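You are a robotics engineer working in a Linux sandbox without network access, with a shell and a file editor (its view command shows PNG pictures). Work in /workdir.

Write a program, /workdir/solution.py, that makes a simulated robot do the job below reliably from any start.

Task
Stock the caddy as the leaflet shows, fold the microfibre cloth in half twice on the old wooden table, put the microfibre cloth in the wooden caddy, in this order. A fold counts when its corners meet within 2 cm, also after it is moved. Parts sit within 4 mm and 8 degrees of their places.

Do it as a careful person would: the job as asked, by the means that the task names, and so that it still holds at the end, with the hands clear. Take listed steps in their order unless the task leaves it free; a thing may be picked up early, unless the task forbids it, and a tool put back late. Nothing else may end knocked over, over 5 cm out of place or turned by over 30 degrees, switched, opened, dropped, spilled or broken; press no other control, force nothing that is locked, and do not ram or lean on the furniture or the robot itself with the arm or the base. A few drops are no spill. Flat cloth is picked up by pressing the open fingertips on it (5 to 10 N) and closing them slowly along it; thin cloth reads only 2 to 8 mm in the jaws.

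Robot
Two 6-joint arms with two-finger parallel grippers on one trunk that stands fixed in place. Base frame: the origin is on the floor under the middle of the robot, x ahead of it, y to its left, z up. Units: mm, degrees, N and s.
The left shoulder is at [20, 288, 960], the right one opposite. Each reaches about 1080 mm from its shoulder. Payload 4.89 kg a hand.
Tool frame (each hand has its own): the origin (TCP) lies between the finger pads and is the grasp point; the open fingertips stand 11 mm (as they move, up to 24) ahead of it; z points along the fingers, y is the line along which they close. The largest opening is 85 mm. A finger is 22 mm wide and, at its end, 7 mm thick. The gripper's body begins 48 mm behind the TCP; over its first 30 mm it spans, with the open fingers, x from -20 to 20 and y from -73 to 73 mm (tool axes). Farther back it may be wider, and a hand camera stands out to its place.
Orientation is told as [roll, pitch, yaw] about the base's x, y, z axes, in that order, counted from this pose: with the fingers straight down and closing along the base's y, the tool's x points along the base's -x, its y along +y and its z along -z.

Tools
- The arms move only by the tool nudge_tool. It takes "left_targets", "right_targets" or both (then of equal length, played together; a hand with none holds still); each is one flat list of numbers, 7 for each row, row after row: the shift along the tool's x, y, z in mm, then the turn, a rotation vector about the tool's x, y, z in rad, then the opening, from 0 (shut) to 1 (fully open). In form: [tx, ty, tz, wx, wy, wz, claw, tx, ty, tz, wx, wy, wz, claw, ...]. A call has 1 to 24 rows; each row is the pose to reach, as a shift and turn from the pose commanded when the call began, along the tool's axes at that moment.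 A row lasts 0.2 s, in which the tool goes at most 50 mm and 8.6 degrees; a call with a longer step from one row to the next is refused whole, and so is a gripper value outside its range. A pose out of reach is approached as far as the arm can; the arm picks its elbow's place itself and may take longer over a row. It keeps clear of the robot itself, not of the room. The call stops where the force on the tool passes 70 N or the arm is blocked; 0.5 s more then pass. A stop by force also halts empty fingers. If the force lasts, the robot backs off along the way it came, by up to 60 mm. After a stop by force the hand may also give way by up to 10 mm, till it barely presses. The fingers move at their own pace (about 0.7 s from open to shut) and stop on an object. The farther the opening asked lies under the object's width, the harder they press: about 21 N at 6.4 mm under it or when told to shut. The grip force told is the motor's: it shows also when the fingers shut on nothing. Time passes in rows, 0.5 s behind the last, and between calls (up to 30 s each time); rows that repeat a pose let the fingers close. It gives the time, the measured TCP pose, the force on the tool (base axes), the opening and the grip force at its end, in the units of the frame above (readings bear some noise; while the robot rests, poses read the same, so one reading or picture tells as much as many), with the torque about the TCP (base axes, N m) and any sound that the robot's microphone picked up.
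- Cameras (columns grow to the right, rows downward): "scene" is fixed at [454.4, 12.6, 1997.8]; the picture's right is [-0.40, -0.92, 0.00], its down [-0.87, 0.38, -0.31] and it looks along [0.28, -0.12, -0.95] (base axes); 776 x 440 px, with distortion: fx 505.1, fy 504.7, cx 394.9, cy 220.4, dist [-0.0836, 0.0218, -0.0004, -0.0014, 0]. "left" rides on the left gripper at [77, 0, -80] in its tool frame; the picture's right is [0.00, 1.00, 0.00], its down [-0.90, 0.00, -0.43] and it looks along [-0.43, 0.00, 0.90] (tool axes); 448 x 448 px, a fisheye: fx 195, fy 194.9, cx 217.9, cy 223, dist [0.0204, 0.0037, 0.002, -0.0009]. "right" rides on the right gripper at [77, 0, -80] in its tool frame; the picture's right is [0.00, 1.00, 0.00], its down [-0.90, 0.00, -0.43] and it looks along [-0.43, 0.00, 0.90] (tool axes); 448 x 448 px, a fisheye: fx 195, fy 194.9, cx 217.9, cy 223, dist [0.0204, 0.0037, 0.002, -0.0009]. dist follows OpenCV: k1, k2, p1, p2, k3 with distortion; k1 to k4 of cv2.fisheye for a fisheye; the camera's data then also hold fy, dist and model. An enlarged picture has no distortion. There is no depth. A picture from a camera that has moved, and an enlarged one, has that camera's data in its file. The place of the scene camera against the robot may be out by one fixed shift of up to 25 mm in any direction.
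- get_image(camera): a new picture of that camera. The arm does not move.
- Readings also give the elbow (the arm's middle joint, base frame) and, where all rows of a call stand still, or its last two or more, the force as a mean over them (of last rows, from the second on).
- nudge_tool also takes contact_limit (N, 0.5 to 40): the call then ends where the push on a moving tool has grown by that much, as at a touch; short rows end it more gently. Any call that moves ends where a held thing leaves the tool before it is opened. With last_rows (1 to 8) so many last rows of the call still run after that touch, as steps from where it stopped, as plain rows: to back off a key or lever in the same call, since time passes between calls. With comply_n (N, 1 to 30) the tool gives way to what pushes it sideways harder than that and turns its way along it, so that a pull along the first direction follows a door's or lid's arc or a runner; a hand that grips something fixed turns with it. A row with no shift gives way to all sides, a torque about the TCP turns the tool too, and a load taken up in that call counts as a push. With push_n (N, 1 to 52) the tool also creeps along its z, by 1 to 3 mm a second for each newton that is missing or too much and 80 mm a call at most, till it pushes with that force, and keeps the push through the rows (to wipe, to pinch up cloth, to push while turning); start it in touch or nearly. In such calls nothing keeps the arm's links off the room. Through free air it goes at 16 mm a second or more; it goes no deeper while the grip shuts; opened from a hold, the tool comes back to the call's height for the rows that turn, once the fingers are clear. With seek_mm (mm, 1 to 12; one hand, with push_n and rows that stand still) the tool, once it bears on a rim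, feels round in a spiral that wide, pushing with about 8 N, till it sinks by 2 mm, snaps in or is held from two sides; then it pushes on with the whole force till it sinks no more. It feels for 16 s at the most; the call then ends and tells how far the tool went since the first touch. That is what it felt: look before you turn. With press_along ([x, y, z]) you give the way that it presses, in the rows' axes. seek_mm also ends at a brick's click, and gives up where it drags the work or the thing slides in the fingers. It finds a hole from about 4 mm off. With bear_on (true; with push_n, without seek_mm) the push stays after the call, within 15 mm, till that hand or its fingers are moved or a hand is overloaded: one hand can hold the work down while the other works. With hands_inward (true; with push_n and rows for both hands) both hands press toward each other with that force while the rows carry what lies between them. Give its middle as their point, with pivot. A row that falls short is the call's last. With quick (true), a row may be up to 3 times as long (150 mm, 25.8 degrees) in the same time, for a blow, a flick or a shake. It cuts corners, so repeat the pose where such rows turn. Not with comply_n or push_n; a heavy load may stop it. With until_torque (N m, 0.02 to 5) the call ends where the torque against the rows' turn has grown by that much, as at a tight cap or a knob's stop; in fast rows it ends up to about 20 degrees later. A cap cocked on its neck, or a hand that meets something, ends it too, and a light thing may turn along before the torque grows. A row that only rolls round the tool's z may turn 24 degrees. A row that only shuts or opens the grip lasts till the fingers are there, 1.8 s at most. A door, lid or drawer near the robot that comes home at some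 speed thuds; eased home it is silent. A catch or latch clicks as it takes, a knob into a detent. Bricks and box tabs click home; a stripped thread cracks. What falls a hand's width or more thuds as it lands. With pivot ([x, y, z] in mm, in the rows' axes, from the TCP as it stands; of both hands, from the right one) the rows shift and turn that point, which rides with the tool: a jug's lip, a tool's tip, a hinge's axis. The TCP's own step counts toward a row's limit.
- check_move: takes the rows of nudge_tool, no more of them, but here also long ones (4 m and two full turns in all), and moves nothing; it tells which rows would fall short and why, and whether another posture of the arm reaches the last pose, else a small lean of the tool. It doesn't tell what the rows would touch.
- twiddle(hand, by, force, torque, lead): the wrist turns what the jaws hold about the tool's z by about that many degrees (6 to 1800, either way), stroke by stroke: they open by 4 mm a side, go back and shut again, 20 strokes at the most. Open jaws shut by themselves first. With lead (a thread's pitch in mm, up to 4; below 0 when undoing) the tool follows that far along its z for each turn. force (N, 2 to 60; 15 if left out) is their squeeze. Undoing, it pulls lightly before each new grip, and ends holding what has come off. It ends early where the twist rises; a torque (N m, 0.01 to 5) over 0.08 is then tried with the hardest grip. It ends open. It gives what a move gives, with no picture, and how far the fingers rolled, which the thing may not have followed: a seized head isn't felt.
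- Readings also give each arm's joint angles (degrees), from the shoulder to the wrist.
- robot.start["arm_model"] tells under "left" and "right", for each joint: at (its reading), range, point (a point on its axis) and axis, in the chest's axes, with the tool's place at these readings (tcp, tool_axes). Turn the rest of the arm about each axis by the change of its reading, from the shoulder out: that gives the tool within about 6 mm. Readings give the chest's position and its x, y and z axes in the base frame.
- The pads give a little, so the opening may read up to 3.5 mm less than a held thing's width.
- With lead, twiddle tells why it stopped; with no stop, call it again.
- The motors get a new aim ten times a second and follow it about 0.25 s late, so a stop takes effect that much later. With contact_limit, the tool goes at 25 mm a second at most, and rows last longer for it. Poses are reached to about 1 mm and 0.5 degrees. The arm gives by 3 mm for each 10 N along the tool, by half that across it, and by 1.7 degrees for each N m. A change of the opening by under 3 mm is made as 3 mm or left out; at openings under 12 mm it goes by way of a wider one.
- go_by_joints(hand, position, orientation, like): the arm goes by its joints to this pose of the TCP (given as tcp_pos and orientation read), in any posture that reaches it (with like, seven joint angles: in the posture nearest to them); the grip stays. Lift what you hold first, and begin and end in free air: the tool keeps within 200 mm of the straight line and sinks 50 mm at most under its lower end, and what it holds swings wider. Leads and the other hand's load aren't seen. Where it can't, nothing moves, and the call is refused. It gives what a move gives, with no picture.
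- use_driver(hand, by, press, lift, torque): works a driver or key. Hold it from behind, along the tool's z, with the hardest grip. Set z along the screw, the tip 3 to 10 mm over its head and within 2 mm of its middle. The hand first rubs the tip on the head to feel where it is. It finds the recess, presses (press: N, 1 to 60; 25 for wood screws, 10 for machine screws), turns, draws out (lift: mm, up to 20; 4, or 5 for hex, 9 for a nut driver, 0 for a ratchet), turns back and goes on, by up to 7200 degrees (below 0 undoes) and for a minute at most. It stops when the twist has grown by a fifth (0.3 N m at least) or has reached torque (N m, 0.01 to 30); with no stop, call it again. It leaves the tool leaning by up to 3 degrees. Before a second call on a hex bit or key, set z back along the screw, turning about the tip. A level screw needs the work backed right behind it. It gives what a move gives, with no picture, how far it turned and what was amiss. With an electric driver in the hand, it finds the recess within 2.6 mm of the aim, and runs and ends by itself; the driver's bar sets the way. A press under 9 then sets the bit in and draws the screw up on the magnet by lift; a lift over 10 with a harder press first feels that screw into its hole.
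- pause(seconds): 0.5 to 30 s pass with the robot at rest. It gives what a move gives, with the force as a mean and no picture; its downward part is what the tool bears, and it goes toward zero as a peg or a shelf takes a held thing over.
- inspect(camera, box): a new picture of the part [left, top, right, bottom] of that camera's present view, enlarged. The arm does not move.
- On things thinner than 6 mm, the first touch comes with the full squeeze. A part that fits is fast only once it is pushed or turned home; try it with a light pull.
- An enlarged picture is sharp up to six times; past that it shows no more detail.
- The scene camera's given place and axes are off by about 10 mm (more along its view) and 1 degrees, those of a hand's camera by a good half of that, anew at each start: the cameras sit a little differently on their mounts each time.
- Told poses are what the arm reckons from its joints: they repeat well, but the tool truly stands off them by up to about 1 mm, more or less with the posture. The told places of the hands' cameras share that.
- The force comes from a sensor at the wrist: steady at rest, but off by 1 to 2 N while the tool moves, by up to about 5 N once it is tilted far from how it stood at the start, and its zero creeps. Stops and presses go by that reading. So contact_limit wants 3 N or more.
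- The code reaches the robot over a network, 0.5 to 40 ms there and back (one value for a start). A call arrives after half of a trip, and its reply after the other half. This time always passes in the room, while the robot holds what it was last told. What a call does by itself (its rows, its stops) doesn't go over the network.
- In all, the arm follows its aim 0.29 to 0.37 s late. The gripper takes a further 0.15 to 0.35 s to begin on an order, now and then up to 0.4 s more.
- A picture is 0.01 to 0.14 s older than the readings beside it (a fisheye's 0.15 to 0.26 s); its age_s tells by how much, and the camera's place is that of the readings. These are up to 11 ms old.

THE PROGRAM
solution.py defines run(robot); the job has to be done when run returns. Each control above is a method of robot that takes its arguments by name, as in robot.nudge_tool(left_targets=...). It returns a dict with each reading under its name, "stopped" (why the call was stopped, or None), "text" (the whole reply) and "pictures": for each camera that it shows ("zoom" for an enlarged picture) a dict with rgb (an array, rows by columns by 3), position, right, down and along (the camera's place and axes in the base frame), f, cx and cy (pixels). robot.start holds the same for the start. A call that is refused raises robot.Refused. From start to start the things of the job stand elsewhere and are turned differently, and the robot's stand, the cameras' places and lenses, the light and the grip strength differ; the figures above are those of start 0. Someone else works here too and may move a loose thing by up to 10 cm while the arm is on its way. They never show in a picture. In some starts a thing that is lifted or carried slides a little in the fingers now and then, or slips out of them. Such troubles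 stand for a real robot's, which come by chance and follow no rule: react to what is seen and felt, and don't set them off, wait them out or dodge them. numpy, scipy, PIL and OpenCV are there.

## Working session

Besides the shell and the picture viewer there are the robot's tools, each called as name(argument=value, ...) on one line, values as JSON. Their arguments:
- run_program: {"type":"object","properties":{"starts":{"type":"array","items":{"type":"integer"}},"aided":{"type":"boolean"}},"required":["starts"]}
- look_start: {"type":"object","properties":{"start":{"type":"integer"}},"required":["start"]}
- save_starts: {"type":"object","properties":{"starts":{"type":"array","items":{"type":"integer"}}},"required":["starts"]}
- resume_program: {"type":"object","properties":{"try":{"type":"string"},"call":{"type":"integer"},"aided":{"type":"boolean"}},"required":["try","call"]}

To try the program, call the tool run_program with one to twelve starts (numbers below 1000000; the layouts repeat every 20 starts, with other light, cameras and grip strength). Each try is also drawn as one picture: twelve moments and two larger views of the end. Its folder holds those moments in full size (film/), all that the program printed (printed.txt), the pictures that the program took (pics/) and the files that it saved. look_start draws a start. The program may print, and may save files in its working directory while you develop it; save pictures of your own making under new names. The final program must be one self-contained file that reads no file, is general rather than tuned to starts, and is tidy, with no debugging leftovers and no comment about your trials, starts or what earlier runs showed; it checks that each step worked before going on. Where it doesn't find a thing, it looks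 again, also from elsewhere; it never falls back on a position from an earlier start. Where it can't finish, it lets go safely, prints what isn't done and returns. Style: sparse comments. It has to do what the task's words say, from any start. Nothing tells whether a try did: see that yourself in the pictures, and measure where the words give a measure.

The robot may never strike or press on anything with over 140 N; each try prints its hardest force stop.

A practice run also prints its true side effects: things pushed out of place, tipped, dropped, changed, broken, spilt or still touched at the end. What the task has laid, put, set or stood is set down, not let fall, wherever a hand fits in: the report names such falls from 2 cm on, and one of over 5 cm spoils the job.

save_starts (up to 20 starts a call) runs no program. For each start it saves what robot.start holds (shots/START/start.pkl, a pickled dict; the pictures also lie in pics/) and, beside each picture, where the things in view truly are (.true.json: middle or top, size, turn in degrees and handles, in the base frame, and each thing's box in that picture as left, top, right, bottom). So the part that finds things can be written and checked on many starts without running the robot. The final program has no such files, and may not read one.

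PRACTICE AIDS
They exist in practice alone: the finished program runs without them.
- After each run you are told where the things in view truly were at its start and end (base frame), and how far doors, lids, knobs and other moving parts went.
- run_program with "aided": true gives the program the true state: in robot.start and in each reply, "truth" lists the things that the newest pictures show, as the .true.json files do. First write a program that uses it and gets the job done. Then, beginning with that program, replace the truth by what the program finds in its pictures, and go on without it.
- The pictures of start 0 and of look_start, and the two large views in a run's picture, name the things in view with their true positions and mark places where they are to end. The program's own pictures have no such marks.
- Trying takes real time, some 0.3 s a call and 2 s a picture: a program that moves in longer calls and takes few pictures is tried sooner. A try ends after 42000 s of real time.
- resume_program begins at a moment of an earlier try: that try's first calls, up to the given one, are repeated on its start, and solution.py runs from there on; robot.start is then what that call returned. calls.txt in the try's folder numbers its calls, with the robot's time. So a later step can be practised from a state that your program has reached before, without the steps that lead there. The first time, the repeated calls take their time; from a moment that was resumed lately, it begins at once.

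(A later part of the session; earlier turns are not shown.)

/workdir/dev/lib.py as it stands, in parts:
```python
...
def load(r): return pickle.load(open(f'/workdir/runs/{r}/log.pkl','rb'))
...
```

```bash
cd /workdir && sed -n 55,89p dev/base.py; for d in runs/013_*; do echo $d; cut -c1-230 $d/printed.txt | tail -14; done | head -70
```

```text
            out += [*(R0.T @ (p - p0)), *rotvec(R0.T @ R), float(np.clip(c, 0, 1))]
        return [float(v) for v in out]

    def play(self, paths, **kw):
        n = len(next(iter(paths.values())))
        base = {h: None for h in paths}
        for i in range(0, n, 24):
            args = {h + '_targets': self.rows(h, ps[i:i + 24], base[h]) for h, ps in paths.items()}
            r = self.note(self.robot.nudge_tool(**args, **kw))
            for h, ps in paths.items():
                last = ps[i:i + 24][-1]
                base[h] = last[:2]
                self.claw[h] = last[2]
            if r['stopped']:
                return r['stopped']

    def go(self, goals, step=45.0, deg=8.0, n=1, hold=0, **kw):
        ends = {}
        for h, g in goals.items():
            p, R, c = (list(g) + [None, None])[:3]
            p0, R0, c0 = self.pos(h), self.rot(h), self.claw[h]
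            p = p0 if p is None else np.asarray(p, float)
            w = rotvec(R0.T @ (R0 if R is None else R))
            ends[h] = p0, p - p0, R0, w, c0, (c0 if c is None else c) - c0
            n = max(n, int(np.ceil(max(np.linalg.norm(p - p0) / step, np.degrees(np.linalg.norm(w)) / deg))))
        ts = list(np.arange(1, n + 1) / n) + [1.0] * hold
        return self.play({h: [(p0 + t * d, R0 @ Rot.from_rotvec(t * w).as_matrix(), c0 + t * dc) for t in ts]
                          for h, (p0, d, R0, w, c0, dc) in ends.items()}, **kw)

    def still(self, claws, **kw):
        args = {}
        for h, cs in claws.items():
            args[h + '_targets'] = [float(v) for c in cs for v in (0, 0, 0, 0, 0, 0, c)]
            self.claw[h] = cs[-1]
        return self.note(self.robot.nudge_tool(**args, **kw))['stopped']
runs/013_start10
(0.6, 4)
pinch [(4.4, 27.7, 777.8), (8.0, 18.9, 776.7)]
fold1 488,109,753 493,113,759 813,106,760 808,109,754 top775 0.51 max325
pinch [(9.2, 27.3, 781.2), (8.8, 22.1, 780.4)]
mid 412,115,709 404,115,727 424,106,701 418,111,706 top792 0.2 max21
fold2 500,112,763 508,113,771 510,103,753 505,109,758 top779 0.28 max13
pinch [(15.2, 27.0, 785.8), (15.2, 28.3, 785.1)]
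pinched 519,111,763 530,111,771 529,102,753 524,108,758 top787 0.22 max13
up 557,112,801 548,112,819 577,102,796 570,104,804 top938 0.08 max30
mid 424,-202,758 430,-202,770 428,-214,746 431,-210,756 top819 0.21 max12
laid 525,-209,770 536,-209,777 529,-220,759 532,-216,765 top796 0.23 max13
stowed 517,-209,770 527,-209,777 521,-220,759 523,-215,765 top789 0.28 max12
runs/013_start13
(0.5, 0)
pinch [(8.5, 13.5, 777.2), (8.5, 16.2, 778.0)]
fold1 488,107,753 494,114,759 814,111,760 808,110,753 top773 0.51 max326
pinch [(9.6, 24.9, 780.8), (8.1, 22.8, 781.2)]
mid 410,128,704 403,122,728 426,125,697 419,130,700 top792 0.2 max23
fold2 487,120,763 502,118,771 496,118,753 491,124,758 top790 0.25 max15
pinch [(10.4, 22.0, 785.2), (9.6, 24.7, 786.3)]
pinched 502,118,763 520,118,771 510,117,753 504,122,758 top796 0.22 max18
up 560,124,775 554,119,799 577,117,761 573,128,766 top938 0.08 max23
mid 418,-201,755 431,-204,769 419,-208,734 417,-199,745 top818 0.22 max14
laid 519,-200,770 535,-202,776 515,-207,759 516,-198,765 top795 0.25 max20
stowed 512,-200,770 528,-202,776 509,-206,759 509,-198,765 top788 0.28 max19
runs/013_start17
(0.5, 0)
pinch [(7.6, 15.1, 778.0), (8.4, 15.6, 777.0)]
fold1 537,107,753 542,113,759 862,107,760 857,108,754 top775 0.51 max325
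pinch [(8.0, 33.6, 781.4), (7.6, 36.4, 781.0)]
mid 462,109,711 454,110,729 478,101,702 468,105,705 top793 0.2 max25
fold2 549,112,763 557,113,771 556,104,753 551,110,758 top779 0.28 max10
pinch [(10.1, 34.0, 786.4), (12.3, 32.5, 785.5)]
pinched 564,113,764 575,113,771 572,105,753 566,110,758 top787 0.23 max11
up 610,113,792 599,112,808 637,100,787 623,104,790 top938 0.09 max39
mid 470,-176,754 475,-175,766 476,-190,743 475,-186,751 top819 0.22 max15
laid 572,-177,770 580,-176,777 579,-192,759 577,-187,765 top795 0.24 max16
stowed 561,-174,770 570,-174,777 568,-189,759 566,-183,765 top790 0.27 max16
runs/013_start7
(0.6, 4)
pinch [(4.4, 33.7, 777.4), (7.6, 23.6, 777.1)]
fold1 587,109,753 594,112,759 914,108,760 907,111,753 top774 0.51 max327
pinch [(8.7, 24.2, 781.0), (8.4, 21.3, 780.3)]
mid 507,115,705 503,115,725 521,114,695 515,117,700 top790 0.2 max18
fold2 593,112,763 603,114,771 600,111,753 595,116,758 top779 0.27 max10
  STOP 64.5 stopped in row 10 (left hand): the held thing left the tool; the commanded pose is now the measured one
pinch [(30.0, 0.5, 785.4), (26.0, 0.9, 784.8)]
pinched 607,112,763 619,114,771 614,112,753 608,116,758 top784 0.24 max12
up 661,115,793 655,115,811 691,133,765 670,119,786 top944 0.08 max40
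mid 528,-212,761 535,-210,771 520,-199,735 528,-208,754 top822 0.21 max18
laid 630,-209,769 638,-207,776 616,-196,759 629,-204,764 top798 0.23 max24
stowed 625,-210,769 637,-208,777 611,-196,759 624,-204,764 top787 0.27 max28
```

```bash
cd /workdir && grep -h -E "held|lower|seek|RETRY|STOP|=====" runs/019_start27/notes.txt | cut -c1-150 | sed -n 1,45p; grep -h -E "locate.* 1 15 .* 24\.|RETRY" runs/019_start19/notes.txt runs/019_start25/notes.txt | cut -c1-140
```

```text
 14    26 ===== screw jar
 25    62 held 0.85 [ 0.  -0.2 -0.9] [ 0.  -0.1  0. ] [ 784.4 -207.5  831.6] tilt 0.00 err [0.4 0.5 0.6] 0
 28    68 held 0.85 [-0.4  0.8  0.1] [0. 0. 0.] [ 869.6 -185.2  830.5] tilt 0.20 err [0.6 0.8 1.5] 0
 30    72 lower 0.74 [-0.1, 0.1, 1.0]
 33    76 ===== grease tub
 45   109 held 0.93 [ 0.3 -0.6 -1.2] [ 0.3  0.1 -0. ] [ 922.8 -271.2  837.5] tilt 0.40 err [-1.2 -0.2  1.5] 0
 48   118 held 0.92 [ 0.2 -0.  -0.2] [ 0. -0.  0.] [ 907.3 -134.9  826.5] tilt 0.30 err [-0.7  0.1  1.5] 0
 51   123 held 0.89 [-0.2  0.2 -0. ] [-0.  0.  0.] [867.8 -69.8 826.1] tilt 0.10 err [-1.2 -0.8  1.1] 0
 53   127 lower 1.59 [-0.3, -0.3, 1.1]
 56   131 ===== cleaner can
 67   153 held 0.80 [ 0.8 -1.1 -0.7] [-0.6  0.1  0. ] [ 808.1 -180.2  856.1] tilt 0.50 err [-0.9 -1.2  0.1] 0
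 70   156 held 0.83 [ 0.5 -0.   0.1] [0. 0. 0.] [ 824.3 -128.9  855.9] tilt 0.30 err [-0.7 -0.9  0.9] 1
 72   161 lower 0.66 [-0.4, 0.0, 1.3]
 75   164 ===== oil bottle
 87   193 held 0.74 [ 1.5 -0.  -2.7] [-3.5  0.2  1.7] [ 819.9 -306.5  831. ] tilt 3.70 err [2.9 0.5 2. ] 0
 90   200 held 0.79 [-0.   0.1 -0. ] [ 0.1 -0.  -0.1] [ 818.8 -205.2  850.7] tilt 0.20 err [1.8 0.8 1.7] 4
 92   204 lower 22.79 [0.9, -2.5, -1.7]
 93   222 seek [ 2.5 -5.5  1.3] [6.8, 1.4, 7.1]
 96   226 ===== torch
107   246 held 0.81 [ 1.7  0.5 -2.8] [ 0.  0. -0.] [ 934.4 -188.   859.7] tilt 0.10 err [-0.6 -0.   1.7] 0
110   251 held 0.74 [ 0.1  0.1 -0. ] [ 0. -0.  0.] [ 888.4 -132.5  859.1] tilt 0.30 err [-0.6  0.5  2.1] 1
112   255 lower 2.57 [0.7, -1.4, 0.8]
115   258 ===== brush
126   281 held 0.73 [ 0.6 -0.4 -2.3] [-0.3 -0.2  0. ] [ 769.6 -247.8  855.5] tilt 0.40 err [-0.4  0.2  2.5] 0
129   289 held 0.69 [ 0.  -0.1 -0.2] [ 0.1  0.1 -0. ] [ 773.9 -111.5  829.1] tilt 0.20 err [-0.1 -0.5  2.1] 0
132   295 held 0.81 [-0.7 -0.1 -0.5] [0.5 0.2 0. ] [820.2 -58.4 853.6] tilt 0.80 err [-0.8  0.6  2.6] 1
134   299 lower 2.99 [-0.1, 0.9, 1.9]
 52   121 locate grease tub 1 15 0.43 [881.2 -40.  806. ] tilt 0.00 err [-3.8  1.  24. ] 0
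 54   123 RETRY grease tub it is not where it was
 75   175 RETRY cleaner can it does not keep still
123   272 locate oil bottle 1 15 0.43 [ 827.4 -173.6  831. ] tilt 0.00 err [-1.6  0.4 24. ] 0
125   275 RETRY oil bottle it is not where it was
 52   127 locate grease tub 1 15 0.46 [797.9 -83.7 806. ] tilt 0.00 err [-2.1  1.3 24. ] 0
 54   130 locate grease tub 1 15 0.41 [798.2 -83.6 806. ] tilt 0.00 err [-1.8  1.4 24. ] 0
 57   134 RETRY grease tub it is not where it was
102   227 locate oil bottle 1 15 0.37 [ 746.7 -218.4  831. ] tilt 0.00 err [-0.3  0.6 24. ] 0
104   230 RETRY oil bottle it is not where it was
```

```bash
cd /workdir && sed -n 1,34p dev/base.py; python - <<'E'
import json
t=json.load(open('shots/0/pics/000_scene.true.json')) if __import__('os').path.exists('shots/0/pics/000_scene.true.json') else None
import glob
if t is None: t=json.load(open(glob.glob('shots/0/**/*scene*.true.json',recursive=True)[0]))
T=t if isinstance(t,list) else t.get('things',t)
for x in T:
    if 'cloth' in x['name'] or 'caddy' in x['name']: print(x)
E
sed -n '/cleaner can/,/===== oil/p' runs/019_start19/notes.txt | cut -c1-150 | head -24
```

```text
import numpy as np
import cv2
from scipy.spatial.transform import Rotation as Rot

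HANDS = ('left', 'right')
DOWN = np.diag([-1.0, 1.0, -1.0])
UP = np.array([0.0, 0.0, 1.0])


def unit(v):
    v = np.asarray(v, float)
    return v / np.linalg.norm(v)


def turn(axis, deg):
    return Rot.from_rotvec(unit(axis) * np.radians(deg)).as_matrix()


def tool(yaw=0.0, pitch=0.0, roll=0.0):
    return Rot.from_euler('xyz', [roll, pitch, yaw], degrees=True).as_matrix() @ DOWN


def rotvec(R):
    return Rot.from_matrix(R).as_rotvec()


class Body:
    def __init__(self, robot):
        self.robot = robot
        self.read = {}
        self.note(robot.start)
        self.claw = {h: min(1.0, self.width(h) / 85) for h in HANDS}

    def note(self, reply):
{'name': 'wooden caddy', 'centre': [730.0, -178.0, 765.0], 'size': [206.0, 320.0, 30.0], 'yaw': -90.0, 'tilt': 0, 'foot_top_z': [750.0, 780.0], 'box': [365, 172, 494, 320]}
{'name': 'microfibre cloth', 'centre': [700.0, 125.0, 753.0], 'corners': [[874.0, 269.0, 753.0], [553.0, 310.0, 754.0], [519.0, -11.0, 753.0], [839.0, -53.0, 754.0]], 'top_z': 756.0, 'own_corners': [[553.0, 310.0, 754.0], [519.0, -11.0, 753.0], [839.0, -53.0, 754.0], [874.0, 269.0, 753.0]], 'lies_open': 1.0, 'box': [241, 226, 401, 374]}
{'name': 'wooden caddy', 'top': [676.0, -177.0, 756.0], 'size': [194.0, 199.0], 'yaw': -90.0}
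 14    26 locate cleaner can 6 380 0.71 [ 986.9 -276.6  806. ] tilt 0.00 err [-0.1  0.4  0. ] 0
 14    26 locate oil bottle 6 380 0.59 [ 895.7 -319.8  801. ] tilt 0.00 err [-0.3 -0.8  0. ] 0
 14    26 locate torch 6 380 0.68 [ 911.8 -246.7  808.8] tilt 0.00 err [-1.2  0.3 -0.2] 0
 14    26 locate brush 6 380 0.57 [ 754.  -321.4  803.5] tilt 0.00 err [-2.  -0.4  0.5] 0
 14    26 ===== screw jar
 14    26 plan 25.16 (0, 0)
 14    26 travel 24 15 [[766, 23, 905], [663, -98, 902], [651, -242, 902], [627, -278, 902]]
 16    43 caddy 0.83 [760.7 -94.9  -1.3 779.6] err [-1.3  1.1 -0.3]
 16    43 locate screw jar 1 15 0.80 [ 627.6 -277.3  780.5] tilt 0.00 err [-1.4  0.7  0.5] 0
 16    43 plan 25.69 (0, 0)
 19    48 caddy 0.82 [760.5 -95.2  -1.4 779.6] err [-1.5  0.8 -0.4]
 19    48 locate screw jar 1 15 0.73 [ 627.4 -277.7  780.5] tilt 0.00 err [-1.6  0.3  0.5] 0
 22    53 grip 54.10 26.20 [-0.2, 0.6, 0.0]
 22    53 travel 8 34 [[628, -277, 823], [676, -237, 823], [720, -237, 823], [764, -237, 852], [812, -189, 853], [860, -157, 853], [879, -156, 853]]
 23    61    TRUTH moved orange screw jar [628.0, -277.0, 781.0] [756.0, -238.0, 806.0] 0
 24    61 caddy 0.78 [761.9 -95.3  -1.2 779.6] err [-0.1  0.7 -0.2]
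 25    61 held 0.80 [-0.2  0.1 -0.5] [0.2 0.  0. ] [ 755.2 -237.9  806.7] tilt 0.20 err [-0.8  0.1  0.7] 0
 25    61 travel 8 17 [[756, -238, 829], [804, -202, 853], [848, -158, 853], [881, -156, 853]]
 27    71 caddy 0.86 [760.4 -95.7  -1.3 779.6] err [-1.6  0.3 -0.3]
 28    71 held 0.80 [-0.1 -0.1  0.3] [ 0.  0. -0.] [ 879.6 -155.7  829.9] tilt 0.20 err [-1.4  0.3 -0.1] 0
 30    76 lower 0.49 [-0.2, 0.3, -2.1]
 33    79 caddy 0.85 [760.4 -95.8  -1.3 779.6] err [-1.6  0.2 -0.3]
 33    79 locate screw jar 1 15 0.40 [ 878.7 -156.7  786.5] tilt 0.00 err [-1.3  0.3  0.5] 0
 33    79 ===== grease tub
```

```bash
cd /workdir && sed -n '/===== cleaner can/,/===== oil/p' runs/019_start19/notes.txt | grep -v " caddy " | cut -c1-150 | head -24; cat dev/e6.py; grep -n "def cloth" -A8 dev/dbg.py; grep -n "def pinch" -A14 dev/*.py | head -30
```

```text
 60   131 ===== cleaner can
 60   131 plan 21.82 (0, 24)
 60   131 travel 24 14 [[828, -76, 902], [924, -189, 902], [972, -261, 905], [983, -273, 905]]
 63   139 locate cleaner can 1 15 0.27 [ 985.8 -276.1  806. ] tilt 0.00 err [-1.2  0.9  0. ] 0
 63   139 plan 26.33 (0, 12)
 63   139 travel 24 13 [[983, -273, 913], [935, -277, 912], [983, -277, 912], [983, -277, 912]]
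 66   147 locate cleaner can 1 15 0.70 [ 986.7 -276.1  806. ] tilt 0.00 err [-0.3  0.9  0. ] 0
 66   147 locate oil bottle 1 130 0.15 [ 894.6 -319.2  801. ] tilt 0.00 err [-1.4 -0.2  0. ] 0
 66   147 plan 20.48 (0, 24)
 66   147 travel 24 13 [[983, -276, 912], [935, -276, 912], [983, -273, 913], [983, -273, 913]]
 69   156 locate cleaner can 1 15 0.26 [ 986.  -275.9  806. ] tilt 0.00 err [-1.   1.1  0. ] 0
 69   156 plan 24.16 (0, 12)
 69   156 travel 24 14 [[984, -273, 913], [935, -276, 912], [983, -276, 912], [983, -276, 912]]
 72   166 locate cleaner can 1 15 0.71 [ 986.7 -276.3  806. ] tilt 0.00 err [-0.3  0.7  0. ] 0
 72   166 locate oil bottle 1 130 0.15 [ 895.4 -318.9  801. ] tilt 0.00 err [-0.6  0.1  0. ] 0
 72   166 plan 20.33 (0, 24)
 72   166 travel 24 14 [[983, -276, 912], [935, -276, 911], [983, -276, 913], [983, -273, 913]]
 75   175 locate cleaner can 1 15 0.26 [ 985.7 -275.9  806. ] tilt 0.00 err [-1.3  1.1  0. ] 0
 75   175 RETRY cleaner can it does not keep still
 81   186 locate cleaner can 2 450 0.84 [ 987. -276.  806.] tilt 0.00 err [-0.  1.  0.] 0
 81   186 plan 18.83 (0, 34)
 81   186 travel 24 10 [[827, -309, 903], [959, -297, 904], [985, -283, 906]]
 83   192 locate cleaner can 1 15 0.76 [ 986.2 -275.2  806. ] tilt 0.00 err [-0.8  1.8  0. ] 0
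 83   192 plan 19.14 (0, 24)

def run(robot):
    print(robot.start['text'])
    b = resume(robot)
    b.go({h:(b.pos(h)+[30,4,0],) for h in HANDS},step=10)
    print(b.read['text'])
22:def cloth(r, tag=''):
23-    t = thing(r, 'microfibre cloth')
24-    if t and 'own_corners' in t:
25-        c = np.array(t['own_corners'])
26-        D = np.linalg.norm((c[:, None] - c[None])[..., :2], axis=2)
27-        if 'quiet' not in r: print(tag, ' '.join('%d,%d,%d'%tuple(q) for q in c), 'top%d'%t['top_z'], t['lies_open'], 'max%d'%D.max())
28-        return c
29-def show(b, h, tag=''):
30-    print(f"{tag:10s} t={b.read['clock']} {h} p={b.pos(h)} o={b.read[h+'_orientation']} F={b.force(h)} w={b.width(h)} g={b.read[h+'_finger_force']} stop={b.read['stopped']}")
dev/dbg.py:38:def pinch(b, spots, op=0.5, z=779, n=7, rows=12):
dev/dbg.py-39-    b.go({h:(Z(p,z+40),R,op) for h,(p,R) in spots.items()})
dev/dbg.py-40-    b.go({h:(Z(p,z),R,op) for h,(p,R) in spots.items()}, step=12)
dev/dbg.py-41-    b.still({h:[op]*3+list(np.linspace(op,0,rows))+[0]*5 for h in spots}, push_n=n)
dev/dbg.py-42-    print('pinch',[(b.width(h),b.read[h+'_finger_force'],b.pos(h)[2].item()) for h in spots])
dev/dbg.py-43-def resume(robot):
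dev/dbg.py-44-    global SCENE
dev/dbg.py-45-    r=robot.pause(seconds=0.5)
dev/dbg.py-46-    s=robot.get_image(camera='scene')
dev/dbg.py-47-    SCENE=s['pictures']['scene']
dev/dbg.py-48-    robot.start=dict(r); robot.start['pictures']=s['pictures']; robot.start['truth']=s.get('truth')
dev/dbg.py-49-    return Body(robot)
dev/dbg.py-50-_note=Body.note
dev/dbg.py-51-def _n(self, r):
dev/dbg.py-52-    if r.get('stopped'): print('  STOP', r.get('clock'), r['stopped'][:300])
```

```bash
cd /workdir && cat dev/lib.py dev/ed.py; python - <<'E'
import json,glob,numpy as np
for s in range(20):
    D={}
    for f in glob.glob(f'shots/{s}/**/*.true.json',recursive=True):
        t=json.load(open(f)); T=t if isinstance(t,list) else t.get('things',t)
        for x in T: D.setdefault((x['name'],'top' in x),x)
    if s==0: print([k for k in D])
    c=np.array(D['microfibre cloth',False]['corners'])[:,:2]; M=c.mean(0); e=c[0]-c[1]; yaw=(np.degrees(np.arctan2(e[1],e[0]))+45)%90-45
    tb=D['old wooden table',True]['top']; edge=tb[0]-401
    cad=D['wooden caddy',False]['centre']
    o=[(k[0][-7:],int(v['centre'][0]-edge),int(v['centre'][1])) for k,v in D.items() if not k[1] and 'centre' in v and any(w in k[0] for w in('tumbler','vice','oil can','leaflet'))]
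    print(s,'edge',edge,'ty',tb[1],'cloth',(M-[edge,0]).round(),round(yaw),'cad',cad[0]-edge,cad[1],o)
E
```

```text
import sys,pickle,os,time
for f in os.environ.get('PARTS','head geo see').split():
    exec(open(f'/workdir/dev/{f}.py').read())
np.set_printoptions(precision=2, suppress=True, linewidth=200)
def load(r): return pickle.load(open(f'/workdir/runs/{r}/log.pkl','rb'))
def V(e,fix=np.zeros(6)): return View(e['pic'],fix,(e['p'],e['R'],e['w']))
def sheet(ims,cols,name='pics/m.png'):
    h=max(i.shape[0] for i in ims); w=max(i.shape[1] for i in ims)
    ims=[np.pad(i,((0,h-i.shape[0]),(0,w-i.shape[1]),(0,0))) for i in ims]
    while len(ims)%cols: ims.append(ims[0]*0)
    cv2.imwrite(name,np.vstack([np.hstack(ims[i:i+cols]) for i in range(0,len(ims),cols)])[...,::-1])
def dots(im,uv,col=(0,255,255),k=1):
    for u in uv*k+(k-1)/2:
        if 0<=u[0]<im.shape[1]-.5 and 0<=u[1]<im.shape[0]-.5: im[int(round(u[1])),int(round(u[0]))]=col
    return im
kind=lambda n:([k for k in KINDS if k.name.split()[-1] in n]+[None])[0]
def logs(): 
    F=pickle.load(open('/workdir/dev/fix.pkl','rb'))
    for s in range(4):
        L,T=load(f'014_start{s}'); yield s,[e for e in L if e['pic'].get('model')=='fisheye'],T,F[s]
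    for s in (4,5,6,7,8,9,14,19):
        L,T=load(f'016_start{s}'); yield s,L,T,T['fix']
def truths(T): return {kind(n).name:Thing(kind(n),at(t['centre'],t['foot_top_z'][0])) for k,t in T.items() if isinstance(k,tuple) for n in [k[0]] if kind(n) and 'oil can' not in n and 'green oil' not in n and t['size'][2]<125 and 'vice' not in n}
def sub(f,a,b):
    f='/workdir/dev/'+f+'.py'; s=open(f).read(); assert s.count(a)==1,(f,a,s.count(a)); open(f,'w').write(s.replace(a,b))
def between(f,a,b,new):
    f='/workdir/dev/'+f+'.py'; s=open(f).read(); i=s.index(a); j=s.index(b,i) if b else len(s); open(f,'w').write(s[:i]+new+s[j:])
[('wooden caddy', False), ('orange screw jar', False), ('green grease tub', False), ('blue cleaner can', False), ('yellow oil bottle', False), ('small black torch', False), ('red round brush', False), ('microfibre cloth', False), ('old wooden table', True), ('wooden caddy', True)]
0 edge 489.0 ty 150.0 cloth [207. 129.] -7 cad 241.0 -178.0 []
1 edge 489.0 ty 300.0 cloth [266. 256.] 7 cad 209.0 -45.0 []
2 edge 439.0 ty 100.0 cloth [216. 100.] 5 cad 192.0 -246.0 [('leaflet', 566, -156)]
3 edge 439.0 ty 150.0 cloth [252. 114.] 10 cad 229.0 -184.0 []
4 edge 439.0 ty 200.0 cloth [224. 207.] 14 cad 251.0 -135.0 []
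5 edge 439.0 ty 200.0 cloth [236. 226.] 2 cad 239.0 -143.0 [('leaflet', 577, 86)]
6 edge 489.0 ty 150.0 cloth [228. 120.] -6 cad 233.0 -184.0 []
7 edge 539.0 ty 200.0 cloth [208. 190.] 6 cad 209.0 -131.0 []
8 edge 489.0 ty 300.0 cloth [227. 300.] -7 cad 198.0 -43.0 []
9 edge 439.0 ty 200.0 cloth [216. 187.] -9 cad 193.0 -157.0 []
10 edge 439.0 ty 200.0 cloth [256. 162.] 9 cad 208.0 -142.0 []
11 edge 439.0 ty 200.0 cloth [222. 179.] 1 cad 195.0 -137.0 []
12 edge 439.0 ty 200.0 cloth [217. 221.] 15 cad 209.0 -145.0 []
13 edge 439.0 ty 200.0 cloth [226. 187.] 2 cad 215.0 -130.0 []
14 edge 539.0 ty 150.0 cloth [252. 118.] 11 cad 192.0 -183.0 []
15 edge 439.0 ty 250.0 cloth [214. 260.] 19 cad 202.0 -94.0 []
16 edge 439.0 ty 200.0 cloth [219. 176.] 0 cad 222.0 -150.0 []
17 edge 489.0 ty 250.0 cloth [258. 226.] 1 cad 207.0 -102.0 []
18 edge 489.0 ty 200.0 cloth [236. 152.] 5 cad 277.0 -142.0 []
19 edge 539.0 ty 250.0 cloth [230. 276.] -12 cad 223.0 -96.0 []
```

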